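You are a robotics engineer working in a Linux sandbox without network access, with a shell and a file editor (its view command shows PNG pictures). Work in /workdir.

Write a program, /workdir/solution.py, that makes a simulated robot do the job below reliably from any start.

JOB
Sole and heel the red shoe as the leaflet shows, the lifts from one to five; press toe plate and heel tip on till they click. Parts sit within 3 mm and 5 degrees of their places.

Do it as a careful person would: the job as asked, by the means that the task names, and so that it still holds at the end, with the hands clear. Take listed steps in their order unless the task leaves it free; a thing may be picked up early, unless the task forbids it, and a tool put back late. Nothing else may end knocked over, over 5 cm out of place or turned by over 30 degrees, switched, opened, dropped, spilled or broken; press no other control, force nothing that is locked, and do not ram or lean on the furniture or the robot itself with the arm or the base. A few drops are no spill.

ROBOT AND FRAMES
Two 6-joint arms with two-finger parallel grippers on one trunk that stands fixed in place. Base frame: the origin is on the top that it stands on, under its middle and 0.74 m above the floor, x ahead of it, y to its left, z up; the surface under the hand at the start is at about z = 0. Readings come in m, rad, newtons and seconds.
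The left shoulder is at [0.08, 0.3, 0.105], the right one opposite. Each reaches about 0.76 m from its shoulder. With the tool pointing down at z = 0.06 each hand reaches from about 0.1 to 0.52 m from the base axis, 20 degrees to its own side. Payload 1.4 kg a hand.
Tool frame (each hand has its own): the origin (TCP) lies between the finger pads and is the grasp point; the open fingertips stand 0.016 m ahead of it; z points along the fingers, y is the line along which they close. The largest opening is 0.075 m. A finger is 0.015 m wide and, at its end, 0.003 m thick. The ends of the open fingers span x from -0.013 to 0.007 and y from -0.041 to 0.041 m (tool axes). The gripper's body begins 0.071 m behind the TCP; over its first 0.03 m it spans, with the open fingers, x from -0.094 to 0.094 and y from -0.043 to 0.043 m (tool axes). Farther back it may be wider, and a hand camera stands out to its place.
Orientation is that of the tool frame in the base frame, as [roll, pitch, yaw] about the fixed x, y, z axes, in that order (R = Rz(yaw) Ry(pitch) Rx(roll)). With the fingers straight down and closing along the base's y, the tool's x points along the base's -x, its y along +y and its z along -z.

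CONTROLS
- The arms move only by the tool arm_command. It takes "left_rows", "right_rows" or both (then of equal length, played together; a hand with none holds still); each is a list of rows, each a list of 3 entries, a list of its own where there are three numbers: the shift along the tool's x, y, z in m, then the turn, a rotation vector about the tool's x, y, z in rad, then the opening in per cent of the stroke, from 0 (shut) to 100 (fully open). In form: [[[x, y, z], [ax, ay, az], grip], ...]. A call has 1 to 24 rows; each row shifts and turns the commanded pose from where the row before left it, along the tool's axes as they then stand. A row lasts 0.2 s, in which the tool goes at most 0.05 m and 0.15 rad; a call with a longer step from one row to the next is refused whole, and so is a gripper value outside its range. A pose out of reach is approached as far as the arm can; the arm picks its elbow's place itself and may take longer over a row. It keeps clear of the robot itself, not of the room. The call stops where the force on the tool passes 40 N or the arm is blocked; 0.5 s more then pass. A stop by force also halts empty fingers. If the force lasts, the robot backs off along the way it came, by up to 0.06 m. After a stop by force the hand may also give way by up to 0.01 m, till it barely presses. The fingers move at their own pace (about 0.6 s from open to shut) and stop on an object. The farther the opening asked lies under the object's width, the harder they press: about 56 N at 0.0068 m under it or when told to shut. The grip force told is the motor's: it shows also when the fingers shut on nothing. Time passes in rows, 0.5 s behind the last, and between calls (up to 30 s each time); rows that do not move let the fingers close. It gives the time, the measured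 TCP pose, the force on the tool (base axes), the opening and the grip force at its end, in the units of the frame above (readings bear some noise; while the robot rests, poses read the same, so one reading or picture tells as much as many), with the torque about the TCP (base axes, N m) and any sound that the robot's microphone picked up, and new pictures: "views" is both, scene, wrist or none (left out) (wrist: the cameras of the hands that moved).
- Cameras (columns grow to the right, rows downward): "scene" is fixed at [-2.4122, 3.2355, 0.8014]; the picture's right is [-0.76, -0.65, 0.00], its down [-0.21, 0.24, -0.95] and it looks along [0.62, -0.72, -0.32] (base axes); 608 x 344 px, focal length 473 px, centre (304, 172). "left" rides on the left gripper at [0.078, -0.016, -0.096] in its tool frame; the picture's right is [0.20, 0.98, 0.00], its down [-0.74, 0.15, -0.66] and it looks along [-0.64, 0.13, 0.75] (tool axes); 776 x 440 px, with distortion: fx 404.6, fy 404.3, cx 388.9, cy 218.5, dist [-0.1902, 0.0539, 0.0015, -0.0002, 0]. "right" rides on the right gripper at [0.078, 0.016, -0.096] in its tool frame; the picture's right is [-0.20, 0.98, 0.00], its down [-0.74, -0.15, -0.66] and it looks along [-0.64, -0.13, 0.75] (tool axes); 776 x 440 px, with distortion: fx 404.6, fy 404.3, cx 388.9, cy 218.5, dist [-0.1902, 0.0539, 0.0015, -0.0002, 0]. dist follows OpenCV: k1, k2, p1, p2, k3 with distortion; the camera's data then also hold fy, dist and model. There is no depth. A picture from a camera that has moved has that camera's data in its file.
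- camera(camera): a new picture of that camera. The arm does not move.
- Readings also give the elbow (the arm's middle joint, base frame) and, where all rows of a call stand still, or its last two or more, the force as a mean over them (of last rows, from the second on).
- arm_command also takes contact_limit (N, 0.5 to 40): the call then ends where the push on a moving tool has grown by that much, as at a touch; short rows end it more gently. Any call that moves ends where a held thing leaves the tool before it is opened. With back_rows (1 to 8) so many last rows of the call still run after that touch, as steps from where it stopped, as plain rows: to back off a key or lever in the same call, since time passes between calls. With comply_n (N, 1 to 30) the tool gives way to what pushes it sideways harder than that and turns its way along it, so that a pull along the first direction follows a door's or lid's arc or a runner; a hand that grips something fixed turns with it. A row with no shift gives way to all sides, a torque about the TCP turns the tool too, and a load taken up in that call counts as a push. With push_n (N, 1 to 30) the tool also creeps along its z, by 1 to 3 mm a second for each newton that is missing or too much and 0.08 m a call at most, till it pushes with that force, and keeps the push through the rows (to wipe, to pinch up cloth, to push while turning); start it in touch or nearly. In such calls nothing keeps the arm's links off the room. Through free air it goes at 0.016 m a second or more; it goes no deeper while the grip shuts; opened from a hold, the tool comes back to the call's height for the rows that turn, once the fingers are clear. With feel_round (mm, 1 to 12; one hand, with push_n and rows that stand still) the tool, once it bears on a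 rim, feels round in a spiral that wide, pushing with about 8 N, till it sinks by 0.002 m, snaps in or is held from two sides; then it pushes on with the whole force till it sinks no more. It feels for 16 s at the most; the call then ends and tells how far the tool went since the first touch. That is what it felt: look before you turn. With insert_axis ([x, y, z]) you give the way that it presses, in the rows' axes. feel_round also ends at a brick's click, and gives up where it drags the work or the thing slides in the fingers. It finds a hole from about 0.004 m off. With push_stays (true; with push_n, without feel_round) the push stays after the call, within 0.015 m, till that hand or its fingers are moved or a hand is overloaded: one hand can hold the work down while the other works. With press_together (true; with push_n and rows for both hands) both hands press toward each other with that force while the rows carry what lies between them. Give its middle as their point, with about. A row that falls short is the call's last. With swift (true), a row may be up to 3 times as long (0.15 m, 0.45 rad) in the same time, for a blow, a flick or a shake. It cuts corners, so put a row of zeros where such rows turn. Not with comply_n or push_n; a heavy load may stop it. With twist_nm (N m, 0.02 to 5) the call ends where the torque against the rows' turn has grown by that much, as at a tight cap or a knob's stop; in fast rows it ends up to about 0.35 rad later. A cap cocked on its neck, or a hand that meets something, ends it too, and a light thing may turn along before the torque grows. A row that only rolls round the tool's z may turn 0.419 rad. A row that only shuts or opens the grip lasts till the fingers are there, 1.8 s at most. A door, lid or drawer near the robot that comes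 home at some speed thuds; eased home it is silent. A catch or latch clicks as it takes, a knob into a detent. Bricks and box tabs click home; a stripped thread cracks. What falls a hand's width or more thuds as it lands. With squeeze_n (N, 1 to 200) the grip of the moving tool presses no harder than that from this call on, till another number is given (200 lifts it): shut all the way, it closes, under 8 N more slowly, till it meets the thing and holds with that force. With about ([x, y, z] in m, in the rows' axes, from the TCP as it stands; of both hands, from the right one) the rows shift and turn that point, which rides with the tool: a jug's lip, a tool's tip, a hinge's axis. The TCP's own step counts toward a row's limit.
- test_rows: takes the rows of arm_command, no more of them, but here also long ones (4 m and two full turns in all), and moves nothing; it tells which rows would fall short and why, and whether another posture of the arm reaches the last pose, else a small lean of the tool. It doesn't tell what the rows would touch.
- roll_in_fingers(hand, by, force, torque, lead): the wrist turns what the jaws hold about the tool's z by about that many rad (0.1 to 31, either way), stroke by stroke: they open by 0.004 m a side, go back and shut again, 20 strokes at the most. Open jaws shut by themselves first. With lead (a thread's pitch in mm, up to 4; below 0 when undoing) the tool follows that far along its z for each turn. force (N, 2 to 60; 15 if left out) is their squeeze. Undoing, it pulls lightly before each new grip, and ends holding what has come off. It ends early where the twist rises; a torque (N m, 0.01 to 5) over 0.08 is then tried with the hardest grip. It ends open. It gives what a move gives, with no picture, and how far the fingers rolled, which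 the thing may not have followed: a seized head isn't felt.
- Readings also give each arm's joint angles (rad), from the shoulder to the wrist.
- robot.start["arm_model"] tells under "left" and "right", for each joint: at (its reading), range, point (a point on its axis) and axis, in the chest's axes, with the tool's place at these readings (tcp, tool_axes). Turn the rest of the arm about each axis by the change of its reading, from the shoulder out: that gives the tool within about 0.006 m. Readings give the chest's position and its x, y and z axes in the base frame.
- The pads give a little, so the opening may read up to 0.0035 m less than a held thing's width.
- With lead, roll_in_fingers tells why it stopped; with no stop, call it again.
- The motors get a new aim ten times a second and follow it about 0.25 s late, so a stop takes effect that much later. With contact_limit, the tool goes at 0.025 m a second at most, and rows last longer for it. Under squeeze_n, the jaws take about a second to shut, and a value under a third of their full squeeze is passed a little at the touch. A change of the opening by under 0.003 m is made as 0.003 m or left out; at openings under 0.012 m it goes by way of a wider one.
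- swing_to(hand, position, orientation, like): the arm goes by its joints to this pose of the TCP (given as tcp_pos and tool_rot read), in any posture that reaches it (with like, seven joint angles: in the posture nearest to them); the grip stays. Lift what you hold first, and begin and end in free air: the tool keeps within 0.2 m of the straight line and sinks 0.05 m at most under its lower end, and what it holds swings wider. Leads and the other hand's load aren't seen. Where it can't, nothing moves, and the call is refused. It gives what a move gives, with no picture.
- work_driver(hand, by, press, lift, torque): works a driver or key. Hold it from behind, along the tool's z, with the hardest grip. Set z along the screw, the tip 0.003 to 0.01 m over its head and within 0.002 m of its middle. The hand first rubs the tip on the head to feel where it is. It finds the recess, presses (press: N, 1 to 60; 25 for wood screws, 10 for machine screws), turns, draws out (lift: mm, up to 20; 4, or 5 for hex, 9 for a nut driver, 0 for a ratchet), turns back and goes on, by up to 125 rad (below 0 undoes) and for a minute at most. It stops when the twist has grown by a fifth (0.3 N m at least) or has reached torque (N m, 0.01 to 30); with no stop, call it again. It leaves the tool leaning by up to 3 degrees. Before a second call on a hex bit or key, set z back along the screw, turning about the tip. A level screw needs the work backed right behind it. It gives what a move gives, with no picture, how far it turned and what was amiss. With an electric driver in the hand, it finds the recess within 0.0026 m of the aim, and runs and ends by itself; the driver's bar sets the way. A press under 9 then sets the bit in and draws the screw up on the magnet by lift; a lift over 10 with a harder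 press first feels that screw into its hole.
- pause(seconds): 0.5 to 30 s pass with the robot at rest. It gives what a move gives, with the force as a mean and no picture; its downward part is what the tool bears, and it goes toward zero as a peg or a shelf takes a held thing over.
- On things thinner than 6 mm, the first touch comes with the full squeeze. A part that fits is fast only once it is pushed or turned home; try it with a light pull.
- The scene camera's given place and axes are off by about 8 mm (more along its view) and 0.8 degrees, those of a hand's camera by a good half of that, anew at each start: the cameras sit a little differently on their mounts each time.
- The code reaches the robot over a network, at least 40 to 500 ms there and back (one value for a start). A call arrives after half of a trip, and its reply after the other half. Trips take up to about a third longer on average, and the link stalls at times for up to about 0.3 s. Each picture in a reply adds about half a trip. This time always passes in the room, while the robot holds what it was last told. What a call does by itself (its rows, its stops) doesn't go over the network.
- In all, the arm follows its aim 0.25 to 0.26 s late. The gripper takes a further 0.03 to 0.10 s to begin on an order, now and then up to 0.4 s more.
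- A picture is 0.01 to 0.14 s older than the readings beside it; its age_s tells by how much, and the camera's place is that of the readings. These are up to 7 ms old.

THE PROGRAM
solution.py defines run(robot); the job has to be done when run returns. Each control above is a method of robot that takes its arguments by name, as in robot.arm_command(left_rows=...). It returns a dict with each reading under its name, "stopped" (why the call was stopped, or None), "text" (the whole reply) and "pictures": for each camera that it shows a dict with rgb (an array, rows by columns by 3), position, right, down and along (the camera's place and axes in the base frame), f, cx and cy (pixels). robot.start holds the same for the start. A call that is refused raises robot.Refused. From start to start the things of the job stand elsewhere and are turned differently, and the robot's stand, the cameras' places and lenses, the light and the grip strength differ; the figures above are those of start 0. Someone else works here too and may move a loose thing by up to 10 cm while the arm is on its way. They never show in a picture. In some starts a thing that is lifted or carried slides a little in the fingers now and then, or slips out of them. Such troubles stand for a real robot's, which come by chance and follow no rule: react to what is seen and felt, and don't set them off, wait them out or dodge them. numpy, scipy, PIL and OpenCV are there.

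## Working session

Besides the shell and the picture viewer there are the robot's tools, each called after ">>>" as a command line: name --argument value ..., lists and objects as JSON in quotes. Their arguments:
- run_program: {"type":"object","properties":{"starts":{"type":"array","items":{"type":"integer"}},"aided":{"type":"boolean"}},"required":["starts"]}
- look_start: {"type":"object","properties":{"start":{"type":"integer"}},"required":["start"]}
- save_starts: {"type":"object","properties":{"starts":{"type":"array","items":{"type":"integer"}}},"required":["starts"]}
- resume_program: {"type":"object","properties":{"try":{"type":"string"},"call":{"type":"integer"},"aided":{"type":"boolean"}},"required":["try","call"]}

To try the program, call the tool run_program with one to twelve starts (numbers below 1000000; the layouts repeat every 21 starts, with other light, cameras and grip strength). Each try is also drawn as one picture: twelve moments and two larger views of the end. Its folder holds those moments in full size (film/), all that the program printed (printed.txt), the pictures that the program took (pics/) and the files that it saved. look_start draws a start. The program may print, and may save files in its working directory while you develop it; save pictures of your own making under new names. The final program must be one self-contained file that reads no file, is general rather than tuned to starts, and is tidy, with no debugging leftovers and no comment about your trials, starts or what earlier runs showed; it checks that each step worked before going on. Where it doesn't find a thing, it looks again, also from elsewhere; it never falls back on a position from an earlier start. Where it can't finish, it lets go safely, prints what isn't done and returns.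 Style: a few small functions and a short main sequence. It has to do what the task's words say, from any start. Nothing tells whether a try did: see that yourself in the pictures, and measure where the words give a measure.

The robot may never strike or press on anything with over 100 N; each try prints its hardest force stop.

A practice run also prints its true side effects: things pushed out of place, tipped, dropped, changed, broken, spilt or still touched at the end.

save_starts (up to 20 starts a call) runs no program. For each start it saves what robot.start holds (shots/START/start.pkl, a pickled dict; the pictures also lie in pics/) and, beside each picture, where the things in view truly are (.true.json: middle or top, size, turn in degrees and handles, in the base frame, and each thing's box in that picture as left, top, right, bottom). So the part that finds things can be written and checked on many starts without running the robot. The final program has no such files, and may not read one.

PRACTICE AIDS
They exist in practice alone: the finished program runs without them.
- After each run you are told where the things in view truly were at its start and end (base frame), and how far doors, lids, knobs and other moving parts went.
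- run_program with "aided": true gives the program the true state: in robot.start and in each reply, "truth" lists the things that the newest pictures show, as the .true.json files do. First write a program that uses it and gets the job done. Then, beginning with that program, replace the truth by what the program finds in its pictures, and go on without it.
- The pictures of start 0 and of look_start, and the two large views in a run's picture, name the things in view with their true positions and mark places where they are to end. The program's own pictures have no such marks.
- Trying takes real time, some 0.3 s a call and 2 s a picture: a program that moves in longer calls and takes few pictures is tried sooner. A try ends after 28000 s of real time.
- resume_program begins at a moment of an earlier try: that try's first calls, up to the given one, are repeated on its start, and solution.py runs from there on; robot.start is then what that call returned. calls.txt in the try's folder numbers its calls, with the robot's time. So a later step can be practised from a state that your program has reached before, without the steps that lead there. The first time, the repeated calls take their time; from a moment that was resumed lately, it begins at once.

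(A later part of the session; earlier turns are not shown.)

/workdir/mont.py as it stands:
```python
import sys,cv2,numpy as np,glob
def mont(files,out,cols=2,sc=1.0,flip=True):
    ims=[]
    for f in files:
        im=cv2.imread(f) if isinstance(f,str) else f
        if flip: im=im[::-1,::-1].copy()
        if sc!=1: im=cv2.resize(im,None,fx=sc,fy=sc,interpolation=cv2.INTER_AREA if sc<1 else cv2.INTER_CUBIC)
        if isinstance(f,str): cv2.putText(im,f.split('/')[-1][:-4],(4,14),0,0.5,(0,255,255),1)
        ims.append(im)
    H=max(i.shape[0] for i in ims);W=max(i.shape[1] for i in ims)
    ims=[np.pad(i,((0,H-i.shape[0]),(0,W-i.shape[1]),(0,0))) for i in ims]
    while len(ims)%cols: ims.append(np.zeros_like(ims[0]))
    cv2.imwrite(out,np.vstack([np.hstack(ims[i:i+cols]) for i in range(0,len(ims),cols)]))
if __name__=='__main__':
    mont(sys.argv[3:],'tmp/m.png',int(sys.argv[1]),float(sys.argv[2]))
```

```bash
cd /workdir; sed -n 10,175p runs/011_start0/printed.txt | cut -c1-190
```

```text
[25 54s]   look r shoe:0.69/1.2 loc [0.1 0.1 0. ] F [-3.2 -3.2 -3.2] 
[26 60s] seek shank
[28 61s]   look l shoe:0.63/0.3 loc [-0.2 -0.2 -0.1] F [-0.7  0.7  1.6] 
[30 68s]   look l shank:0.79/1.4 sole:0.57/0.8 loc [ 0.1 -0.   0.1] F [-0.1 -0.6  2.1] 
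[30 68s] choose_grip shank
[30 68s]   grip left tilt 18 True at [217.8 453.2  27.8   0.1   0.2 -73.7]
[30 68s] pick left shank 
[33 74s]   look l shank:0.91/0.9 sole:0.84/0.6 loc [-0.1 -0.1 -0.1] F [0.5 0.  1.6] 
[35 76s]   look l shank:0.88/0.9 sole:0.59/0.5 loc [-0.2 -0.  -0.1] F [0.  0.3 1.8] 
[38 79s]   look l shank:0.89/0.9 sole:0.79/0.5 loc [-0.1  0.   0. ] F [ 0.  -0.6  1. ] 
[40 81s]   look l shank:0.89/0.9 sole:0.79/0.5 loc [-0.2 -0.1  0. ] F [-0.1 -1.   1.1] 
[43 84s]   held 0.79/0.6 moved [ 1.3  0.2  2.4 -0.5 -0.3 -0.1] w 0.0146
[43 84s]   look l sole:0.63/0.5 loc [-0.2 -0.5  0. ] F [-0.5 -0.2 -2.9] 
[43 84s] insert shank
[45 90s]   look l shoe:0.87/0.3 loc [-0.1  0.2 -0.1] F [-2.5  0.6 -2.4]  seat [ 0.4 -2.8 63.5  0.3  0.1 -0.3] T[ 0.6 -5.4 61.3] yaw 0 tilt 1
[47 92s]   look l shoe:0.78/0.3 loc [-0.1  0.3 -0.2] F [-0.1 -1.5  1.2]  seat [-1.5 -0.4 50.5 -0.3  0.1 -0. ] T[-1.4 -2.4 48.3] yaw 0 tilt 1
[49 94s]   look l shoe:0.75/0.3 loc [-0.1  0.2 -0.3] F [3.9 0.1 0.3]  seat [-0.5  0.6 44.9 -0.1 -0.2 -0.1] T[-1.4 -0.4 42.3] yaw 0 tilt 1
[51 96s]   look l shoe:0.76/0.3 loc [-0.1  0.1 -0.3] F [3.4 0.3 1.4]  seat [-0.1  0.  44.1 -0.2 -0.2 -0.1] T[-0.4 -1.4 41.3] yaw 0 tilt 1
[53 98s]   look l shoe:0.78/0.3 loc [-0.   0.1 -0.2] F [3.7 0.1 1.6]  seat [ 0.1 -0.1 38.2 -0.1 -0.3 -0.2] T[-0.4 -1.4 35.3] yaw 0 tilt 1
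[55 101s]   held 0.78/0.6 moved [ 0.1 -0.1 -0.3  0.1  0.4 -0. ] w 0.0146
[55 101s]   look l shoe:0.74/0.3 loc [ 0.   0.1 -0.2] F [2.2 0.4 1.8]  seat [ 0.4  0.2  8.5  0.   0.1 -0.2] T[-0.4 -0.4  5.3] yaw 0 tilt 1
[56 103s]    !! stopped in row 3 (left hand): the force on the tool changed by as much as was asked; the commanded pose now lies on the row's line, as far along as the tool got ["stopped in 
[57 103s]   look l shoe:0.73/0.3 loc [-0.1 -0.1 -0.2] F [ 0.3  0.3 -0.5]  seat [ 0.9 -0.1  7.8 -0.1 -0.2 -0.3] T[-0.4 -0.4  5.3] yaw 0 tilt 1
[57 103s] let_go left
[59 107s] inspect shank
[61 108s]   inspected shank 0.91/0.9 [-0.3 -0.7  1.3 -0.7 -0.5  0.1] [-0.4 -0.4  0.3] yaw 0 tilt 0
[63 114s]   look l corkf:0.83/1.3 sole:0.94/0.9 toepl:0.82/1.1 loc [ 0.1 -0.   0. ] F [-0.2  0.4  0.3] 
[63 114s] choose_grip cork filler
[63 114s]   grip left tilt 15 True at [250.  339.1  20.4  -0.1  -0.1 -74. ]
[63 114s] pick left cork filler 
[66 117s]   look l corkf:0.81/1.3 sole:0.91/1.0 toepl:0.78/1.2 loc [-0.5 -1.   0.1] F [2.7 0.4 1.5] 
[68 120s]   look l corkf:0.81/1.3 sole:0.89/0.8 toepl:0.86/1.3 loc [-0.5 -0.6  0. ] F [-0.1 -1.6  2.2] 
[71 123s]   look l corkf:0.82/1.3 sole:0.90/0.7 toepl:0.86/1.4 loc [-0.3 -0.2 -0. ] F [-0.1 -0.3  1.6] 
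[73 124s]   look l corkf:0.84/1.3 sole:0.90/0.6 toepl:0.89/1.3 loc [-0.1  0.1  0.2] F [2.2 0.8 1.8] 
[75 126s]   look l corkf:0.85/1.3 sole:0.90/0.7 toepl:0.88/1.4 loc [-0.2  0.1 -0. ] F [-3.2  0.2 -3.1] 
[78 131s]   look l sole:0.92/0.7 toepl:0.86/1.4 loc [-0.1 -0.1  0.1] F [-1.5  0.8 -1.7] 
[78 131s] insert cork filler
[80 136s]   look l shoe:0.69/0.9 loc [-0.  -0.9  0.2] F [-2.3  2.3 -0.8]  seat [-1.  -0.5 23.8  0.2 -0.5  0.2] T[-0.8 -2.4 24. ] yaw 0 tilt 1
[82 138s]   look l shoe:0.67/0.9 loc [-0.1 -0.2  0.3] F [ 1.  -0.8  2.1]  seat [-0.8 -0.  11.4 -0.1  0.2  0.1] T[-0.8 -0.4 12. ] yaw 0 tilt 0
[84 140s]   look l shoe:0.66/1.0 loc [-0.2 -0.1  0.5] F [ 3.1 -3.5  0.9]  seat [ 0.4  0.6  4.2 -0.1  0.2 -0. ] T[ 1.2 -0.4  4. ] yaw 0 tilt 0
[86 142s]   look l shoe:0.65/1.0 loc [-0.2 -0.2  0.1] F [ 3.2 -1.7  9.5]  seat [ 0.6  0.9  3.2  0.4 -0.1  0.1] T[ 1.2 -0.4  4. ] yaw 0 tilt 1
[86 142s] let_go left
[88 146s] inspect cork filler
[90 147s]   inspected cork filler 0.68/1.3 [ 0.2  1.7 -0.6  0.9  0.5 -0.2] [ 0.2 -0.4  0. ] yaw 0 tilt 0
[92 153s]   look l sole:0.84/0.8 loc [ 0.1  0.2 -0.2] F [-4.8 -2.1 -2.1] 
[92 153s] choose_grip sole
[92 153s]   grip left tilt 18 True at [333.7 454.8  27.2  -0.4   0.2 -73.6]
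[92 153s] pick left sole 
[95 160s]   look l sole:0.81/0.6 loc [-0.   0.1 -0.2] F [-2.8 -2.9 -1.3] 
[97 163s]   look l sole:0.75/0.6 loc [ 0.  -0.3  0. ] F [ 1.6  1.5 -0.5] 
[100 166s]   look l sole:0.76/0.6 loc [ 0.1 -0.2  0.1] F [-0.3 -0.6  1.7] 
[102 168s]   look l sole:0.80/0.6 loc [ 0.1 -0.1 -0. ] F [-0.2 -1.   1.6] 
[105 172s]   held 0.80/0.5 moved [-0.2  0.1  0.1  0.1 -0.1 -0.3] w 0.0521
[105 172s]   look l  loc [ 0.1 -0.1 -0. ] F [ 0.1 -0.1 -2.4] 
[105 172s] insert sole
[107 177s]   look l  loc [ 0.1 -0.1 -0. ] F [-2.8  1.2 -1.9]  seat [-2.8 -0.6 59.   0.1  0.6  0.1] T[-1.9 -2.7 57.8] yaw 0 tilt 1
[109 179s]   look l toepl:0.82/0.3 loc [-0.  -0.1  0. ] F [2.2 0.4 1.2]  seat [-1.  -0.9 46.  -0.4  0.3 -0.1] T[-0.9 -1.7 44.8] yaw 0 tilt 0
[111 181s]   look l toepl:0.77/0.3 loc [-0.  -0.1  0. ] F [ 2.7 -0.4  0.3]  seat [ 0.1  0.2 40.4 -0.3 -0.1 -0. ] T[ 0.1 -0.7 38.8] yaw 0 tilt 0
[113 183s]   look l  loc [-0.  -0.1  0. ] F [ 3.2 -0.7  1.2]  seat [ 0.5  0.9 32.8 -0.4 -0.1  0. ] T[ 1.1 -0.7 31.8] yaw 0 tilt 0
[115 186s]   look l toepl:0.80/0.4 loc [-0.  -0.1 -0. ] F [ 2.8 -0.2  0.9]  seat [ 0.6  1.1  7.3 -0.1 -0.3 -0.1] T[0.1 0.3 5.8] yaw 0 tilt 0
[116 188s]    !! stopped in row 4 (left hand): the force on the tool changed by as much as was asked; the commanded pose now lies on the row's line, as far along as the tool got ["stopped in
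[117 188s]   look l toepl:0.75/0.5 loc [-0.1 -0.  -0.1] F [-2.   2.9 -0.8]  seat [ 1.1  0.5  2.1  0.1 -0.1 -0.2] T[0.1 0.3 0.8] yaw 0 tilt 1
[117 188s] let_go left
[119 192s] inspect sole
[121 193s]   inspected sole 0.85/0.6 [ 0.3  1.1  2.   0.1 -0.2  0.1] [0.1 0.3 0.8] yaw 0 tilt 0
[123 199s]   look l toepl:0.86/1.2 loc [ 0.  -0.2  0. ] F [ 2.5 -0.6  2. ] 
[123 199s] choose_grip toe plate
[123 199s]   grip left tilt 21 True at [266.4 281.6  20.8  -0.1   0.1 -74. ]
[123 199s] pick left toe plate 
[126 202s]   look l toepl:0.87/1.2 loc [-0.1 -0.8 -0. ] F [ 2.9 -1.7  1.5] 
[128 205s]   look l toepl:0.84/1.2 loc [-0.3 -0.2 -0.1] F [-0.5  0.9  1.2] 
[131 208s]   look l toepl:0.85/1.2 loc [-0.2 -0.2 -0.1] F [-0.5  1.4  2.2] 
[133 210s]   look l toepl:0.83/1.2 loc [-0.2 -0.4 -0. ] F [0.3 0.6 1.7] 
[136 214s]   held 0.83/1.0 moved [-0.1  0.1  0.1 -0.2  0.   0.3] w 0.0223
[136 214s]   look l  loc [-0.2 -0.4 -0. ] F [ 0.7 -0.1 -2.5] 
[136 214s] insert toe plate
[138 219s]   look l shoe:0.62/0.5 loc [ 0.  -0.8  0.2] F [-3.7  5.2 -4. ]  seat [ 2.7  1.2 23.3  0.3 -0.3  0.2] T[ 3.7 -1.  23.2] yaw 0 tilt 0
[140 222s]   look l shoe:0.62/0.5 loc [ 0.  -0.6  0.2] F [ 3.3 -6.   3.6]  seat [-1.7  2.1 10.3 -0.3  0.3  0.4] T[-1.3  0.  10.3] yaw 0 tilt 0
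[142 223s]   look l  loc [ 0.  -0.6  0.2] F [ 3.  -4.5  2.4]  seat [-1.2  1.3  5.9 -0.2  0.2  0.3] T[-1.3  0.   6.3] yaw 0 tilt 0
[144 225s]   look l  loc [ 0.  -0.6  0.2] F [-0.7  1.7 -2.5]  seat [-0.   1.   6.9 -0.1  0.1  0.1] T[-0.3  0.   7.3] yaw 0 tilt 0
[146 228s]   look l  loc [ 0.  -0.6  0.2] F [ 3.  -3.7  7.4]  seat [-0.5  0.7  3.2  0.1 -0.   0.1] T[-1.3  0.   4.3] yaw 0 tilt 0
[148 230s]   look l  loc [ 0.  -0.6  0.2] F [ 1.8 -2.  11.5]  seat [-0.4  0.8  2.7  0.2 -0.4  0. ] T[-1.3  0.   4.3] yaw 0 tilt 0
[150 232s]   look l  loc [ 0.  -0.6  0.2] F [ 0.3 -1.  12.9]  seat [-0.5  0.9  2.2  0.2 -0.4 -0. ] T[-1.3  0.   4.3] yaw 0 tilt 0
[152 234s]   held 0.83/1.0 moved [ 0.1 -0.2  0.2 -1.   0.3  0.2] w 0.0223
[152 234s]   look l  loc [ 0.  -0.6  0.2] F [-0.7 -0.5 15.1]  seat [-0.5  0.7  2.  -0.5 -0.5  0.1] T[-1.3  0.   4.3] yaw 0 tilt 1
[154 235s]   held 0.81/1.0 moved [-0.   0.1 -0.  -0.3  0.   0. ] w 0.0223
[154 235s]   look l  loc [ 0.  -0.6  0.2] F [-2.   1.9 18.9]  seat [-0.9  1.2  1.6 -0.3 -0.6  0.2] T[-1.3  0.   4.3] yaw 0 tilt 1
[156 237s]   look l  loc [ 0.  -0.6  0.2] F [-2.8  1.1 19.7]  seat [-0.9  1.4  1.  -0.2 -0.6  0.3] T[-1.3  0.   4.3] yaw 0 tilt 1
[157 239s] let_go left
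[159 242s] inspect toe plate
[161 244s]   inspected toe plate 0.70/1.2 [-1.4  3.2  3.   0.7 -7.6 -0.1] [-1.3  0.   4.3] yaw 0 tilt 11
[161 244s] seek lift 1
[164 250s]   look r  loc [0.1 0.  0. ] F [-1.5 -0.1  0.6] 
[166 254s]   look r lift2:0.78/1.0 lift4:0.86/1.2 lift5:0.73/1.2 loc [ 0.  -0.1  0. ] F [-4.5 -1.9 -1.2] 
[168 256s]   look r lift2:0.95/1.2 lift4:0.94/0.6 lift5:0.84/0.6 lift1:0.70/1.1 lift3:0.84/1.4 heelt:0.61/0.9 loc [ 0.1  0.1 -0. ] F [-5.4 -1.4 -2.8] 
[168 256s] choose_grip lift 1
[168 256s]   grip right tilt 15 False at [ 411.3 -197.8   21.6   -0.2   -0.2  -99.1]
[168 256s] pick right lift 1 
[171 261s]   look r lift5:0.77/1.4 lift1:0.82/1.3 lift3:0.87/0.8 heelt:0.64/1.4 loc [ 0.2  0.  -0.1] F [3.7 1.9 1.1] 
[173 264s]   look r lift5:0.77/1.4 lift1:0.79/1.3 lift3:0.87/0.7 heelt:0.77/1.4 loc [-0.3 -0.3 -0.2] F [-0.1  0.8  2.2] 
[176 267s]   look r lift5:0.78/1.4 lift1:0.75/1.3 lift3:0.86/0.6 heelt:0.77/1.4 loc [-0.6 -1.   0.2] F [1.5 0.7 0.9] 
[178 269s]   look r lift4:0.77/0.3 lift5:0.76/1.4 lift1:0.69/1.3 lift3:0.83/0.4 heelt:0.74/1.4 loc [-0.2 -0.4  0.5] F [ 3.4  0.2 -0.4] 
[180 271s]   look r lift4:0.79/0.3 lift5:0.77/1.4 lift1:0.67/1.3 lift3:0.86/0.5 heelt:0.74/1.4 loc [-0.1 -0.1  0.3] F [ 2.6  0.2 -1. ] 
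[182 273s]   look r lift4:0.79/0.3 lift5:0.78/1.4 lift1:0.63/1.3 lift3:0.87/0.5 heelt:0.75/1.4 loc [0.1 0.1 0.4] F [ 0.4  0.1 -2.1] 
[185 277s]   look r lift5:0.81/1.4 lift3:0.85/1.0 heelt:0.73/1.3 loc [-0.  -0.6  0.2] F [-0.8 -0.8 -2.2] 
[185 277s] set_down right
[188 286s]   look r lift2:0.73/1.3 lift5:0.75/1.3 loc [-0.  -0.1 -0.1] F [-1.4 -3.2 -0.8] 
[190 290s]    !! stopped in row 5 (right hand): the force on the tool changed by as much as was asked; the commanded pose now lies on the row's line, as far along as the tool got ["stopped i
[190 290s] let_go right
[193 293s]   look r lift2:0.71/1.3 lift5:0.77/1.3 lift1:0.92/1.3 loc [-0.  -0.1 -0.1] F [ 0.1 -0.5 -2.6] 
[196 303s]   look l lift2:0.98/0.3 lift1:0.93/1.3 loc [-0.1 -0.   0. ] F [-0.4 -0.5  3. ] 
[196 303s] choose_grip lift 1
[196 303s]   grip left tilt 15 True at [203.  113.7   1.4  -0.1   0.  -75.4]
[196 303s] pick left lift 1 
[199 309s]   look l  loc [-0.1 -0.   0. ] F [-0.7  0.2  2.3] 
the lift 1 is not where it was
[199 309s] seek lift 1
[202 316s]   look r lift2:0.86/1.3 lift4:0.77/1.4 lift5:0.77/1.4 lift3:0.81/0.2 heelt:0.51/0.6 loc [-0.1  0.3 -0.1] F [-0.5 -0.1  1.7] 
[204 318s]   look r lift2:0.78/1.0 lift4:0.87/1.2 lift5:0.70/1.0 lift3:0.83/1.5 heelt:0.71/1.1 loc [-0.1  0.1 -0. ] F [-3.8 -1.7 -1.9] 
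[206 322s]   look r lift2:0.92/0.7 lift4:0.70/1.4 lift5:0.73/1.4 loc [-0.1 -0.1 -0. ] F [-0.3  1.1  1.4] 
[208 326s]   look r lift2:0.74/1.2 lift4:0.65/1.1 lift5:0.75/1.4 lift3:0.71/1.2 heelt:0.79/0.7 loc [ 0.3  0.  -0.2] F [-6.1 -2.3 -1.9] 
[210 331s]   look r lift2:0.76/0.6 lift4:0.83/1.3 lift5:0.68/0.9 heelt:0.72/1.4 loc [ 0.  -0.1 -0.2] F [-0.4  0.4  1. ] 
[212 336s]   look r lift5:0.77/1.3 lift3:0.84/1.0 heelt:0.76/1.3 loc [ 0.1 -0.   0. ] F [-6.4 -0.4 -2.2] 
[214 341s]   look r lift2:0.85/1.3 lift4:0.80/1.4 lift5:0.78/1.4 loc [-0.1  0.1 -0.1] F [ 1.7 -0.6  1.3] 
[216 347s]   look r lift2:0.83/1.2 lift4:0.85/0.8 lift5:0.82/1.3 lift3:0.74/1.3 loc [ 0.3 -0.7 -0.2] F [-1.9 -3.2 -2.8] 
[218 353s]   look r heelt:0.46/0.8 loc [-0.5  0.7 -1. ] F [-3.5  1.  -3.2] 
[220 359s]   look r lift4:0.68/1.4 loc [-0.1 -0.  -0.1] F [-1.   2.8  1.9] 
[222 363s]   look r lift2:0.49/0.7 loc [ 0.4 -0.9 -0.7] F [-0.7 -1.7 -1. ] 
[225 371s]   look r  loc [ 0.4 -0.9 -0.7] F [-0.2 -0.5  1.5] 
[228 377s]   look l  loc [-0.2 -0.  -0. ] F [-2.6 -0.1 -1.2] 
[230 380s]   look l  loc [-0.2 -0.  -0. ] F [-3.6 -1.4 -2.3] 
[232 382s]   look l  loc [-0.2 -0.  -0. ] F [ 2.2 -0.4  1.6] 
[234 386s]   look l  loc [-0.2 -0.  -0. ] F [-4.8 -2.3 -2.3] 
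[236 391s]   look l  loc [-0.2 -0.  -0. ] F [-0.3 -0.6  1.5] 
[238 396s]   look l  loc [-0.2 -0.  -0. ] F [-5.9 -1.3 -2.6] 
[240 401s]   look l  loc [-0.2 -0.  -0. ] F [ 1.7 -1.   1.9] 
[242 403s]   look l lift1:0.92/1.3 loc [-0.2  0.2 -0.1] F [0.6 0.1 1.2] 
[242 403s] choose_grip lift 1
[242 403s]   grip left tilt 15 True at [155.  181.1   2.5  -0.1  -0.  -79. ]
[242 403s] pick left lift 1 
[245 408s]   look l lift1:0.92/1.3 loc [-0.3  0.  -0. ] F [ 1.6 -1.   1.6] 
[247 410s]   look l lift1:0.91/1.3 loc [ 0.  -0.2  0. ] F [-1.5 -0.8  1.8] 
[250 413s]   look l lift1:0.91/1.3 loc [-0.  -0.1 -0. ] F [-1.1 -0.3  1.9] 
[252 415s]   look l lift1:0.91/1.3 loc [-0.3  0.1 -0. ] F [ 1.3 -1.6  1.3] 
[255 419s]   look l  loc [-0.3  0.1 -0. ] F [ 0.5  0.6 -2.8] 
[255 419s] insert lift 1
[257 424s]   look l shoe:0.50/0.3 loc [-0.2 -0.6  0.3] F [-3.4  2.2 -3.3]  seat [ 1.3 -1.7 52.  -0.2 -0.4  0. ] T[ 2.4 -2.4 51.4] yaw 0 tilt 0
[259 426s]   look l shoe:0.64/0.3 loc [ 0.  -0.5  0.1] F [ 2.9 -2.5  2.2]  seat [ 0.4  0.3 41.1 -0.2 -0.2  0.2] T[ 0.4 -0.4 40.4] yaw 0 tilt 0
[261 428s]   look l shoe:0.65/0.3 loc [ 0.1 -0.1  0.3] F [ 4.3 -1.6  2.3]  seat [-0.9  0.2 36.2  0.2  0.4  0. ] T[-0.6 -0.4 35.4] yaw 0 tilt 1
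[263 430s]   look l shoe:0.62/0.3 loc [ 0.1 -0.   0.2] F [-1.6  0.6 -0.2]  seat [-0.7  1.3 36.9  0.3  0.3 -0. ] T[-0.6  0.6 36.4] yaw 0 tilt 1
[265 431s]   look l shoe:0.63/0.3 loc [ 0.2 -0.4  0.2] F [ 2.8 -1.6  2.5]  seat [ 0.3  0.1 36.1 -0.  -0.2  0. ] T[ 0.4 -0.4 35.4] yaw 0 tilt 0
[267 434s]   look l shoe:0.67/0.3 loc [ 0.1 -0.5  0.3] F [ 3.9 -1.5  2.7]  seat [-0.5 -0.4 28.5  0.   0.1 -0. ] T[-0.6 -0.4 28.4] yaw 0 tilt 0
[269 437s]   held 0.56/1.1 moved [ 0.   0.  -0.   0.  -0.1 -0. ] w 0.0595
[269 437s]   look l shoe:0.48/0.3 loc [-1.  -0.  -0.1] F [3.  0.6 2.3]  seat [ 0.1  0.4  9.5 -0.   0.1 -0.4] T[ 0.4 -0.4  8.4] yaw 0 tilt 0
[270 440s]    !! stopped in row 5 (left hand): the force on the tool changed by as much as was asked; the commanded pose now lies on the row's line, as far along as the tool got ["stopped in
[271 440s]   held 0.59/1.1 moved [ 0. -0. -0. -0. -0.  0.] w 0.0595
[271 440s]   look l shoe:0.50/0.3 loc [-0.7  0.1 -0.3] F [0.1 1.1 0.3]  seat [ 0.1 -0.3  1.5  0.  -0.1 -0.1] T[ 0.4 -0.4  0.4] yaw 0 tilt 1
[271 440s] let_go left
[273 444s] inspect lift 1
[275 445s]   inspected lift 1 0.55/1.3 [ 0.1 -2.4  1.3  4.7  0.5  0.5] [ 0.4 -0.4  0.4] yaw 0 tilt 0
[278 453s]   look r lift2:0.90/1.2 lift4:0.83/0.6 lift5:0.68/0.9 lift3:0.53/1.2 heelt:0.65/1.4 loc [ 0.2 -0.3  0.1] F [-3.4 -3.2 -1.1] 
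[278 453s] choose_grip lift 2
[278 453s]   grip right tilt 15 False at [342.3 -93.4  20.7   0.4  -0.1 -98.8]
[278 453s] pick right lift 2 
[281 461s]   look r lift2:0.84/1.3 lift4:0.81/1.3 lift5:0.78/1.3 lift3:0.75/1.3 heelt:0.73/0.7 loc [-0.1 -0.2 -0.3] F [-3.5 -3.2 -1.8] 
[283 463s]   look r lift2:0.85/1.3 lift4:0.76/1.3 lift5:0.78/1.3 lift3:0.76/1.3 heelt:0.69/0.7 loc [-0.1  0.2 -0.2] F [0.9 0.7 2.5] 
```

```bash
cd /workdir; sed -n 176,400p runs/011_start0/printed.txt | cut -c1-175
```

```text
[286 466s]   look r lift2:0.84/1.3 lift4:0.77/1.3 lift5:0.78/1.3 lift3:0.76/1.3 heelt:0.70/0.6 loc [ 0.   0.1 -0.1] F [-2.6 -1.   0.7] 
[288 468s]   look r lift2:0.83/1.3 lift4:0.76/1.3 lift5:0.80/1.3 lift3:0.77/1.3 heelt:0.71/0.6 loc [-0.2  0.2 -0.3] F [ 0.6 -0.5  0.9] 
[290 470s]   look r lift2:0.81/1.3 lift4:0.76/1.3 lift5:0.79/1.3 lift3:0.78/1.3 heelt:0.72/0.6 loc [0.2 0.1 0.3] F [ 3.1  2.7 -0.4] 
[292 472s]   look r lift2:0.83/1.3 lift4:0.74/1.3 lift5:0.81/1.3 lift3:0.74/1.3 heelt:0.74/0.6 loc [ 0.1 -0.2  0.2] F [ 1.6  1.1 -2.2] 
[296 477s]   held 0.76/1.1 moved [-0.1  0.1  0.3  0.1 -0.   0.1] w 0.0583
[296 477s]   look r lift4:0.82/1.3 lift5:0.84/1.2 lift3:0.74/1.3 heelt:0.69/0.3 loc [-0.1 -0.4  0.1] F [ 0.3 -0.3 -3.3] 
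[296 477s] set_down right
[298 484s]   look r lift5:0.77/1.3 loc [ 0.  -0.  -0.1] F [-0.7 -4.6 -1.4] 
[300 488s]    !! stopped in row 7 (right hand): the force on the tool changed by as much as was asked; the commanded pose now lies on the row's line, as far along as the tool 
[300 488s] let_go right
[303 491s]   look r lift5:0.73/1.3 lift2:0.92/1.3 loc [-0.  -0.  -0.1] F [-0.1 -0.1 -1.9] 
[306 501s]   look l lift2:0.96/1.3 loc [-0.   0.1 -0. ] F [0.3 0.2 1.1] 
[306 501s] choose_grip lift 2
[306 501s]   grip left tilt 15 True at [203.4 112.7   1.7  -0.2   0.1 -76. ]
[306 501s] pick left lift 2 
[309 508s]   look l lift5:0.85/0.3 lift2:0.93/1.2 loc [-0.4  0.1 -0.1] F [-1.7  2.2 -0.2] 
[311 511s]   look l lift2:0.92/1.2 loc [-0.2 -0.2 -0.1] F [ 0.3 -0.2  1.4] 
[314 514s]   look l lift2:0.92/1.2 loc [ 0.  -0.2  0. ] F [ 0.1 -0.1  2.1] 
[316 516s]   look l lift2:0.93/1.2 loc [-0.1  0.  -0. ] F [-0.6 -0.5  2.6] 
[319 520s]   look l  loc [-0.1  0.  -0. ] F [-0.5 -0.4 -3. ] 
[319 520s] insert lift 2
[321 524s]   look l shoe:0.58/0.3 loc [ 0.2 -0.2  0. ] F [-4.1  0.9 -2.5]  seat [ 1.4 -2.8 48.4 -0.  -0.4 -0.3] T[ 1.9 -3.4 48.4] yaw 0 tilt 1
[323 526s]   look l shoe:0.61/0.3 loc [ 0.2 -0.5 -0.2] F [ 0.5 -1.   2.9]  seat [-0.1  0.3 36.6  0.1  0.1 -0.2] T[ 0.9 -0.4 35.4] yaw 0 tilt 1
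[325 528s]   look l shoe:0.57/0.3 loc [ 0.2 -0.3 -0.1] F [ 3.  -1.4  1.8]  seat [ 0.2  0.6 29.6 -0.1  0.2 -0.2] T[ 0.9  0.6 28.4] yaw 0 tilt 1
[327 531s]   look l shoe:0.56/0.3 loc [ 0.1 -0.  -0.2] F [-0.5  0.4  0.1]  seat [-0.5  0.1 23.3 -0.1  0.1 -0. ] T[-0.1 -0.4 22.4] yaw 0 tilt 1
[329 533s]   held 0.59/1.1 moved [-0.   0.  -0.   0.   0.   0.1] w 0.0583
[329 533s]   look l  loc [ 0.1 -0.  -0.2] F [ 4.  -0.5  1.5]  seat [-0.2 -0.2  6.9 -0.1  0.2  0. ] T[-0.1 -0.4  6.4] yaw 0 tilt 1
[330 536s]    !! stopped in row 4 (left hand): the force on the tool changed by as much as was asked; the commanded pose now lies on the row's line, as far along as the tool g
[331 536s]   held 0.62/1.1 moved [ 0.   0.1 -0.1 -0.3  0.   0. ] w 0.0583
[331 536s]   look l shoe:0.47/0.3 loc [-0.5  0.  -0.2] F [-1.6  1.3 -1.5]  seat [-0.5  0.5  1.6 -0.4  0.2  0.1] T[-0.1 -0.4  0.4] yaw 0 tilt 0
[331 536s] let_go left
[333 540s] inspect lift 2
[335 541s]   inspected lift 2 0.49/1.2 [-0.6 -0.8  1.2  7.7 -0.3  1.2] [-0.1 -0.4  0.4] yaw 0 tilt 0
[338 550s]   look r lift5:0.87/0.9 lift3:0.66/1.4 heelt:0.73/1.2 loc [0.7 0.3 0.2] F [-7.6 -3.1 -2.3] 
[338 550s] choose_grip lift 3
[338 550s]   grip right tilt 15 False at [ 510.  -120.1   20.    -0.2    0.4  -98.8]
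[338 550s] pick right lift 3 
[342 560s]   look r lift3:0.83/1.3 heelt:0.76/1.4 loc [ 0.5 -0.3 -0.2] F [-7.7 -4.2 -3. ] 
[344 563s]   look r lift3:0.78/1.3 heelt:0.75/1.4 loc [ 0.6 -0.2  0.2] F [-4.3 -1.4 -1.6] 
[347 566s]   look r lift3:0.77/1.3 heelt:0.75/1.4 loc [ 0.2 -0.1 -0.2] F [-7.9 -2.3 -1.2] 
[349 568s]   look r lift5:0.91/0.2 lift3:0.75/1.3 heelt:0.74/1.4 loc [ 0.3 -0.5  0. ] F [1.  0.7 1.3] 
[351 570s]   look r lift5:0.92/0.3 lift3:0.75/1.3 heelt:0.74/1.4 loc [ 0.5 -0.5  0.4] F [6.8 2.1 0.5] 
[353 572s]   look r lift5:0.92/0.2 lift3:0.78/1.3 heelt:0.74/1.4 loc [ 0.2 -0.6  0.2] F [5.1 2.3 0.3] 
[357 577s]   look r heelt:0.77/1.4 loc [-0.  -0.4 -0.3] F [-7.  -2.9 -1.9] 
[357 577s] set_down right
[360 586s]   held 0.84/1.1 moved [ 0.   0.1  0.1  0.4 -0.1  0.1] w 0.057
[360 586s]   look r lift5:0.79/1.3 loc [ 0.  -0.1 -0.1] F [1.2 4.3 1.4] 
[362 591s]    !! stopped in row 7 (right hand): the force on the tool changed by as much as was asked; the commanded pose now lies on the row's line, as far along as the tool 
[362 591s] let_go right
[365 594s]   look r lift5:0.74/1.3 lift3:0.91/1.3 loc [0. 0. 0.] F [ 0.6  0.  -2.1] 
[368 604s]   look l lift3:0.93/1.3 loc [0.  0.1 0. ] F [-1.   0.1  1.3] 
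[368 604s] choose_grip lift 3
[368 604s]   grip left tilt 15 True at [204.7 115.2   1.2  -0.3   0.1 -75.8]
[368 604s] pick left lift 3 
[371 610s]   look l lift5:0.80/0.3 lift3:0.92/1.3 loc [ 0.1 -0.1  0.1] F [0.2 0.4 2.1] 
[373 613s]   look l lift3:0.92/1.3 loc [ 0.2 -0.1  0.1] F [-1.   0.3  1.4] 
[376 616s]   look l lift3:0.92/1.3 loc [-0.1  0.1 -0. ] F [ 0.1 -0.6  1.6] 
[378 618s]   look l lift3:0.91/1.3 loc [-0.4  0.1 -0. ] F [0.  0.2 1.6] 
[381 622s]   look l  loc [-0.4  0.1 -0. ] F [-0.5 -0.5 -2.1] 
[381 622s] insert lift 3
[383 627s]   look l shoe:0.54/0.3 loc [ 0.1 -0.   0. ] F [-4.5  0.3 -3. ]  seat [ 2.   0.3 40.7 -0.5 -0.4 -0.4] T[ 2.1 -0.4 40.4] yaw 0 tilt 0
[385 629s]   look l shoe:0.50/0.3 loc [ 0.2 -0.1 -0. ] F [ 3.9 -1.6  2.6]  seat [-0.9 -0.2 29.2 -0.2  0.4  0.1] T[ 0.1 -0.4 28.4] yaw 0 tilt 1
[387 631s]   look l shoe:0.54/0.3 loc [ 0.1 -0.1 -0.2] F [ 2.4 -1.7  1.9]  seat [-0.7 -0.1 24.3  0.   0.1  0.1] T[ 0.1 -0.4 23.4] yaw 0 tilt 1
[389 633s]   look l shoe:0.52/0.3 loc [ 0.1 -0.1 -0.2] F [ 2.9 -1.   2.6]  seat [-0.8 -0.2 17.   0.   0.1  0. ] T[-0.9 -0.4 16.4] yaw 0 tilt 1
[391 636s]   look l  loc [ 0.1 -0.1 -0.2] F [ 4.4 -0.7  2.2]  seat [-0.1 -0.2  7.8 -0.1  0.1 -0.1] T[ 0.1 -0.4  7.4] yaw 0 tilt 1
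[393 638s]   look l shoe:0.48/0.3 loc [-0.6  0.4 -0.1] F [ 3.7 -2.   4.3]  seat [-0.5  0.9  1.2  0.1  0.  -0.1] T[ 0.1 -0.4  0.4] yaw 0 tilt 1
[393 638s] let_go left
[395 642s] inspect lift 3
[397 644s]   inspected lift 3 0.58/1.3 [ 0.3 -2.3  1.6  5.3  0.5  0.6] [ 0.1 -0.4  0.4] yaw 0 tilt 0
[400 650s]   look r lift4:0.72/1.3 lift5:0.78/1.4 heelt:0.79/0.4 loc [-0.3  0.7  0.2] F [-3.9 -2.1 -1.4] 
[400 650s] choose_grip lift 4
[400 650s]   grip right tilt 15 False at [ 328.3 -185.2   20.9   -0.3   -0.1  -98.9]
[400 650s] pick right lift 4 
[403 657s]   look r lift4:0.73/1.3 lift5:0.85/1.0 heelt:0.74/1.4 loc [-0.2  0.2 -0.1] F [0.4 1.1 1.8] 
[405 660s]   look r lift4:0.66/1.3 lift5:0.85/0.7 heelt:0.77/1.4 loc [-0.2  0.3 -0.3] F [-0.5  0.5  2.3] 
[408 663s]   look r lift4:0.71/1.3 lift5:0.84/0.7 heelt:0.76/1.4 loc [-0.4 -0.2 -0.1] F [ 0.8 -0.5  0.6] 
[410 665s]   look r lift4:0.78/1.3 lift5:0.84/0.6 heelt:0.76/1.4 loc [-0.5 -0.1 -0.2] F [ 0.1 -0.2  1.5] 
[413 669s]   held 0.73/1.1 moved [-0.2  0.1  0.3  0.1  0.   0.1] w 0.0558
[413 669s]   look r lift5:0.81/1.1 heelt:0.76/1.4 loc [-0.2 -0.2 -0.1] F [-2.4 -1.4 -1.9] 
[413 669s] set_down right
[416 677s]   look r lift5:0.78/1.3 loc [-0.   0.  -0.1] F [-2.9 -6.  -1.6] 
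[418 681s]    !! stopped in row 5 (right hand): the force on the tool changed by as much as was asked; the commanded pose now lies on the row's line, as far along as the tool 
[418 681s] let_go right
[421 684s]   look r lift5:0.74/1.3 lift4:0.94/1.3 loc [ 0.1 -0.1 -0. ] F [ 0.2 -0.1 -1.8] 
[424 694s]   look l lift4:0.95/1.3 loc [ 0.2  0.2 -0. ] F [ 2.3 -0.8  0.9] 
[424 694s] choose_grip lift 4
[424 694s]   grip left tilt 15 True at [201.6 112.9   2.3  -0.2   0.2 -75.4]
[424 694s] pick left lift 4 
[427 701s]   look l lift5:0.84/0.3 lift4:0.94/1.2 loc [ 0.1  0.1 -0.1] F [-0.4 -0.5  0.7] 
[429 703s]   look l lift4:0.93/1.2 loc [ 0.3  0.1 -0. ] F [-1.  -0.3  1.8] 
[432 706s]   look l lift4:0.92/1.2 loc [ 0.2  0.  -0.1] F [-0.8  0.1  1.4] 
[434 708s]   look l lift4:0.91/1.2 loc [ 0.2 -0.  -0. ] F [-0.2 -0.1  1.2] 
[437 712s]   held 0.87/1.1 moved [-0.   0.3  0.2 -0.1 -0.  -0.2] w 0.0558
[437 712s]   look l  loc [ 0.2 -0.  -0. ] F [-1.2  0.5 -3. ] 
[437 712s] insert lift 4
[439 717s]   look l shoe:0.60/0.3 loc [ 0.1  0.  -0.3] F [-3.5  1.2 -2.8]  seat [ 2.8 -0.7 34.8 -0.5 -0.  -0.3] T[ 2.6 -0.4 33.4] yaw 0 tilt 1
[441 719s]   look l shoe:0.57/0.3 loc [ 0.1 -0.1 -0.3] F [ 3.  -1.6  2.7]  seat [-0.1  0.4 23.7 -0.2 -0.1 -0.1] T[ 0.6  0.6 22.4] yaw 0 tilt 1
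[443 721s]   look l shoe:0.56/0.3 loc [ 0.  -0.1 -0.4] F [ 3.  -1.5  1.4]  seat [-0.9 -0.1 18.7 -0.2  0.2 -0.2] T[-0.4  0.6 17.4] yaw 0 tilt 1
[445 723s]   look l shoe:0.56/0.3 loc [ 0.   0.  -0.4] F [ 2.5 -1.3  1.4]  seat [-0.7  0.3 18.5 -0.1  0.2 -0.2] T[-0.4  0.6 16.4] yaw 0 tilt 1
[447 726s]   look l shoe:0.53/0.3 loc [ 0.1  0.  -0.4] F [ 0.  -0.1  0.3]  seat [-0.3 -0.4 10.7  0.2  0.  -0.1] T[-0.4 -0.4  8.4] yaw 0 tilt 1
[449 728s]   look l shoe:0.51/0.3 loc [ 0.   0.  -0.4] F [3.4 0.3 1.9]  seat [-0.4 -0.5  7.   0.   0.2 -0. ] T[-0.4 -0.4  5.4] yaw 0 tilt 1
[450 731s]    !! stopped in row 4 (left hand): the force on the tool changed by as much as was asked; the commanded pose now lies on the row's line, as far along as the tool g
[451 731s]   look l shoe:0.47/0.3 loc [ 0.  -0.1 -0.2] F [-4.8  1.  -1.9]  seat [-0.5 -0.3  2.3 -0.   0.1  0.1] T[-0.4 -0.4  0.4] yaw 0 tilt 1
[451 731s] let_go left
[453 734s] inspect lift 4
[455 736s]   inspected lift 4 0.54/1.2 [-0.6 -2.8  2.4  5.3  1.   1. ] [-0.4 -0.4  0.4] yaw 0 tilt 0
[458 744s]   look r lift5:0.72/1.3 heelt:0.79/1.4 loc [-0.   0.2 -0.1] F [-4.5 -1.7 -1.6] 
[458 744s] choose_grip lift 5
[458 744s]   grip right tilt 15 False at [ 426.5 -108.4   20.4    0.     0.   -98.8]
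[458 744s] pick right lift 5 
[462 754s]   look r lift5:0.82/1.3 heelt:0.74/0.7 loc [ 0.1 -0.1  0. ] F [-5.3 -3.8 -1. ] 
[464 756s]   look r lift5:0.83/1.3 heelt:0.68/0.3 loc [-0.2 -0.1 -0. ] F [3.4 1.  2.3] 
[467 760s]   look r lift5:0.79/1.3 loc [-0.1 -0.3  0. ] F [1.9 2.2 1.8] 
[469 762s]   look r lift5:0.78/1.3 loc [-0.4 -0.3 -0.2] F [-0.2  0.2  1.2] 
[472 765s]   held 0.72/1.1 moved [-0.2  0.3  0.3 -0.  -0.1  0. ] w 0.0546
[472 765s]   look r heelt:0.75/0.6 loc [ 0.1 -0.1 -0. ] F [-0.2  0.6 -1.7] 
[472 765s] set_down right
[475 773s]   look r  loc [ 0.1 -0.1 -0. ] F [-0.7 -2.7 -0.5] 
[477 778s]    !! stopped in row 5 (right hand): the force on the tool changed by as much as was asked; the commanded pose now lies on the row's line, as far along as the tool 
[477 778s] let_go right
[480 780s]   look r lift5:0.86/1.3 loc [-0. -0. -0.] F [-0.4 -2.5 -1.9] 
[483 790s]   look l lift5:0.92/1.3 loc [-0.1  0.  -0. ] F [-1.1 -0.2  0.8] 
[483 790s] choose_grip lift 5
[483 790s]   grip left tilt 15 True at [202.3 111.9   1.6  -0.2   0.1 -75.2]
[483 790s] pick left lift 5 
[486 797s]   look l lift5:0.87/1.3 loc [ 0.1 -0.2 -0. ] F [-0.1 -1.4  2.2] 
[488 800s]   look l lift5:0.88/1.3 loc [ 0.1 -0.1  0. ] F [-0.5  0.7  1.6] 
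[491 803s]   look l lift5:0.86/1.3 loc [-0.1 -0.2 -0.1] F [-0.3 -0.5  1.4] 
[493 805s]   look l lift5:0.86/1.3 loc [-0.3  0.2 -0. ] F [-0.2  0.5  0.8] 
[496 809s]   look l  loc [-0.3  0.2 -0. ] F [-1.   0.6 -2.6] 
[496 809s] insert lift 5
[498 814s]   look l shoe:0.48/0.3 loc [ 0.3 -0.1  0.4] F [-3.6  1.6 -4.1]  seat [ 2.6 -3.1 27.6 -0.6 -0.2 -0. ] T[ 3.  -3.4 27.4] yaw 0 tilt 0
[500 816s]   look l shoe:0.57/0.3 loc [ 0.   0.  -0.3] F [ 3.2 -1.7  1.9]  seat [-0.7  1.2 18.  -0.1  0.2  0.2] T[-0.   0.6 16.4] yaw 0 tilt 1
[502 818s]   look l shoe:0.45/0.3 loc [ 0.4 -0.1  0. ] F [ 3.  -1.2  2.1]  seat [-0.9  0.2 12.4 -0.4  0.3  0. ] T[-1.  -0.4 11.4] yaw 0 tilt 1
[504 820s]   look l shoe:0.55/0.3 loc [-0.1  0.2 -0.4] F [ 4.1 -1.1  2.8]  seat [-0.6  0.7 11.6 -0.   0.1 -0.2] T[-0.   0.6 10.4] yaw 0 tilt 1
[506 822s]   look l shoe:0.55/0.3 loc [-0.1  0.4 -0.4] F [-2.1  1.6 -1.9]  seat [-0.2  1.  12.2  0.1  0.2 -0.3] T[-0.   0.6 10.4] yaw 0 tilt 1
[508 824s]   look l shoe:0.55/0.3 loc [ 0.   0.4 -0.3] F [ 2.5 -0.3  1. ]  seat [-0.2  0.6 12.8  0.2  0.1 -0.2] T[-0.   0.6 11.4] yaw 0 tilt 1
[510 827s]   look l shoe:0.51/0.3 loc [ 0.2  0.1 -0.3] F [ 3.4 -0.8  1.2]  seat [ 0.  -0.2  5.8  0.1 -0.  -0.1] T[-0.  -0.4  4.4] yaw 0 tilt 1
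[512 829s]   look l shoe:0.52/0.3 loc [ 0.1  0.1 -0.3] F [-3.4  0.8 -2.7]  seat [ 0.1  0.1  7.8  0.1 -0.  -0. ] T[-0.  -0.4  6.4] yaw 0 tilt 1
[513 831s]    !! stopped in row 4 (left hand): the force on the tool changed by as much as was asked; the commanded pose now lies on the row's line, as far along as the tool g
[514 831s]   look l shoe:0.52/0.3 loc [ 0.   0.2 -0.4] F [-3.4  1.3 -2.7]  seat [ 0.4 -0.1  5.1  0.  -0.  -0. ] T[-0.  -0.4  3.4] yaw 0 tilt 1
[514 831s] let_go left
[516 835s] inspect lift 5
[518 836s]   inspected lift 5 0.68/1.3 [ 0.  -0.1  1.9 -0.8  0.1  0.2] [-0.  -0.4  0.4] yaw 0 tilt 0
[521 844s]   look r heelt:0.64/1.3 loc [-0.3  0.2  0. ] F [-7.7 -0.7 -2.5] 
[521 844s] choose_grip heel tip
[521 844s]   grip right tilt 15 False at [ 496.2 -213.2   19.8   -0.5    0.6  -98.9]
[521 844s] pick right heel tip 
[524 848s]   look r heelt:0.82/1.4 loc [0.5 1.2 0.2] F [ 0.7 -0.5 -1.1] 
[526 851s]   look r heelt:0.82/1.4 loc [-0.1  0.5 -0.1] F [ 1.  -0.5  0.9] 
[529 854s]   look r heelt:0.85/1.4 loc [0.2 0.5 0.2] F [4.3 1.1 1.2] 
[531 856s]   look r heelt:0.83/1.4 loc [0.1 0.5 0.1] F [3.6 1.5 0.8] 
[534 861s]   held 0.67/1.1 moved [ 2.5 -0.   0.6  0.9  0.8  0.7] w 0.0477
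[534 861s]   look r  loc [0.1 0.5 0.1] F [-4.2 -0.4 -1.3] 
[534 861s] set_down right
[537 870s]   held 0.53/1.1 moved [ 0.  -0.   0.   0.2 -0.   0.2] w 0.0477
[537 870s]   look r  loc [0.1 0.5 0.1] F [-2.2 -6.6 -1.2] 
[539 874s]    !! stopped in row 3 (right hand): the force on the tool changed by as much as was asked; the commanded pose now lies on the row's line, as far along as the tool 
[539 874s] let_go right
[542 876s]   look r heelt:0.84/1.4 loc [-0. -0. -0.] F [ 0.2 -0.2 -1.6] 
[545 886s]   look l heelt:0.87/1.4 loc [0.1 0.  0.1] F [0.2 0.  1.8] 
[545 886s] choose_grip heel tip
[545 886s]   grip left tilt 15 True at [204.1 114.5   1.7  -0.1   0.  -76.4]
[545 886s] pick left heel tip 
[548 893s]   look l heelt:0.90/1.3 loc [-0.1 -0.   0.1] F [-0.5  0.1  1.1] 
[550 895s]   look l heelt:0.91/1.3 loc [-0.1  0.1  0. ] F [-0.7  0.7  1.3] 
[553 899s]   look l heelt:0.87/1.4 loc [-0.3  0.3  0. ] F [1.9 0.8 2. ] 
[555 901s]   look l heelt:0.85/1.4 loc [-0.2  0.3  0.1] F [ 0.6 -0.1  4. ] 
[558 905s]   held 0.73/1.0 moved [ 1.2  1.9 -1.3  1.3 -1.4 -2.5] w 0.048
[558 905s]   look l  loc [-0.2  0.3  0.1] F [ 0.4 -0.5 -2.1] 
[558 905s] insert heel tip
[560 910s]   look l shoe:0.56/0.3 loc [ 0.1 -0.3 -0.1] F [-3.8  0.8 -3.4]  seat [ 2.1 -2.5 24.5  0.2 -0.4 -0.2] T[ 1.3 -5.4 25.2] yaw 2 tilt 1
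[562 912s]   held 0.70/1.2 moved [-0.1 -3.9  3.3 -2.4  1.3  1.8] w 0.0533
[562 912s]   look l shoe:0.57/0.3 loc [ 0.3 -0.1 -0. ] F [ 4.2 -1.5  2.7]  seat [-2.6 -3.2 15.  -2.6  1.6  1.9] T[-2.7 -1.4 11.2] yaw 3 tilt 2
[564 914s]   held 0.55/1.2 moved [-0.2 -0.  -0.   0.1 -0.1 -0.3] w 0.0536
[564 914s]   look l shoe:0.51/0.3 loc [-0.1 -0.2 -0.4] F [ 1.8 -1.9  6.7]  seat [-1.8 -0.5  7.7 -0.1  0.3 -0.3] T[-1.7  1.6  4.2] yaw 1 tilt 2
[566 916s]   held 0.63/1.2 moved [ 0.3 -0.8  0.5  0.4 -1.2 -2.5] w 0.0536
[566 916s]   look l shoe:0.49/0.3 loc [-0.1 -0.2 -0.4] F [0.  0.6 5.6]  seat [-1.2 -1.1  8.   0.5 -1.  -2.8] T[-1.7  1.6  4.2] yaw 1 tilt 2
[568 918s]   held 0.59/1.2 moved [-0.  -0.  -0.   0.1 -0.1 -0.2] w 0.0536
[568 918s]   look l shoe:0.52/0.3 loc [-0.1  0.3 -0.5] F [-5.   2.3  7.2]  seat [-0.6 -1.6  8.1 -0.2 -0.4 -0.8] T[-1.7  0.6  4.2] yaw 3 tilt 1
[570 920s]   look l shoe:0.53/0.3 loc [-0.3  0.4 -0.9] F [-2.   2.2 15.2]  seat [-0.4 -1.5  7.9 -0.2 -0.  -0.5] T[-1.7  0.6  4.2] yaw 4 tilt 2
[572 922s]   held 0.58/1.2 moved [-0.1 -0.  -0.   0.1 -0.  -0. ] w 0.0536
[572 922s]   look l shoe:0.52/0.3 loc [-0.3  0.2 -0.7] F [-1.9  2.5 17.9]  seat [-0.2 -1.4  8.   0.3 -0.2  0. ] T[-1.7  1.6  4.2] yaw 4 tilt 2
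[574 924s]   held 0.59/1.2 moved [-0.   0.  -0.  -0.   0.  -0.1] w 0.0536
[574 924s]   look l shoe:0.52/0.3 loc [-0.3  0.2 -0.9] F [-3.9  2.8 18.7]  seat [ 0.1 -0.8  7.6  0.2 -0.2 -0.1] T[-1.7  1.6  4.2] yaw 4 tilt 2
[576 927s]   held 0.62/1.2 moved [-0.   0.8 -0.6 -1.9 -0.7  0. ] w 0.0533
[576 927s]   look l  loc [-0.3  0.2 -0.9] F [-4.8  2.2 24.6]  seat [ 0.6  0.6  2.5 -1.8 -0.5 -0. ] T[-0.7  2.6  4.2] yaw 4 tilt 2
[578 929s]   look l  loc [-0.3  0.2 -0.9] F [-4.6  2.  26.4]  seat [ 0.5  0.5  1.1 -2.  -0.5  0.2] T[-0.7  2.6  4.2] yaw 4 tilt 2
[580 931s]   held 0.57/1.1 moved [-0.   0.  -0.  -0.1  0.   0.1] w 0.0533
[580 931s]   look l  loc [-0.3  0.2 -0.9] F [-4.3  1.1 30.1]  seat [-0.1  0.9  0.2 -1.9 -0.4  0.3] T[-0.7  3.6  4.2] yaw 4 tilt 2
[581 933s] let_go left
[583 936s] inspect heel tip
[585 937s]   inspected heel tip 0.49/1.3 [-0.1 -0.   5.5 -0.7  1.8  2.6] [-0.7  4.6  3.2] yaw 5 tilt 11
cpu 74
```

```bash
cd /workdir/runs/011_start0; python ../../mont.py 2 1 o136.jpg o140.jpg o146.jpg o156.jpg 2>/dev/null || (cd /workdir; R=runs/011_start0; python mont.py 2 1 $R/o136.jpg $R/o140.jpg $R/o146.jpg $R/o156.jpg); cd /workdir; R=runs/011_start0; python mont.py 2 1 $R/o136.jpg $R/o140.jpg $R/o146.jpg $R/o156.jpg; cp tmp/m.png tmp/m1.png;  python mont.py 2 1 $R/o531.jpg $R/o534.jpg $R/o555.jpg $R/o558.jpg $R/o562.jpg $R/o574.jpg; grep -n '!!' $R/printed.txt | head -3
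```

```text
31:[56 103s]    !! stopped in row 3 (left hand): the force on the tool changed by as much as was asked; the commanded pose now lies on the row's line, as far along as the tool got ["stopped in row 3 (left hand): the force on the tool changed by as much as was asked; the commanded pose now lies on the row's line, as far along as the tool got"]
70:[116 188s]    !! stopped in row 4 (left hand): the force on the tool changed by as much as was asked; the commanded pose now lies on the row's line, as far along as the tool got ["stopped in row 4 (left hand): the force on the tool changed by as much as was asked; the commanded pose now lies on the row's line, as far along as the tool got"]
117:[190 290s]    !! stopped in row 5 (right hand): the force on the tool changed by as much as was asked; the commanded pose now lies on the row's line, as far along as the tool got ["stopped in row 5 (right hand): the force on the tool changed by as much as was asked; the commanded pose now lies on the row's line, as far along as the tool got"]
```

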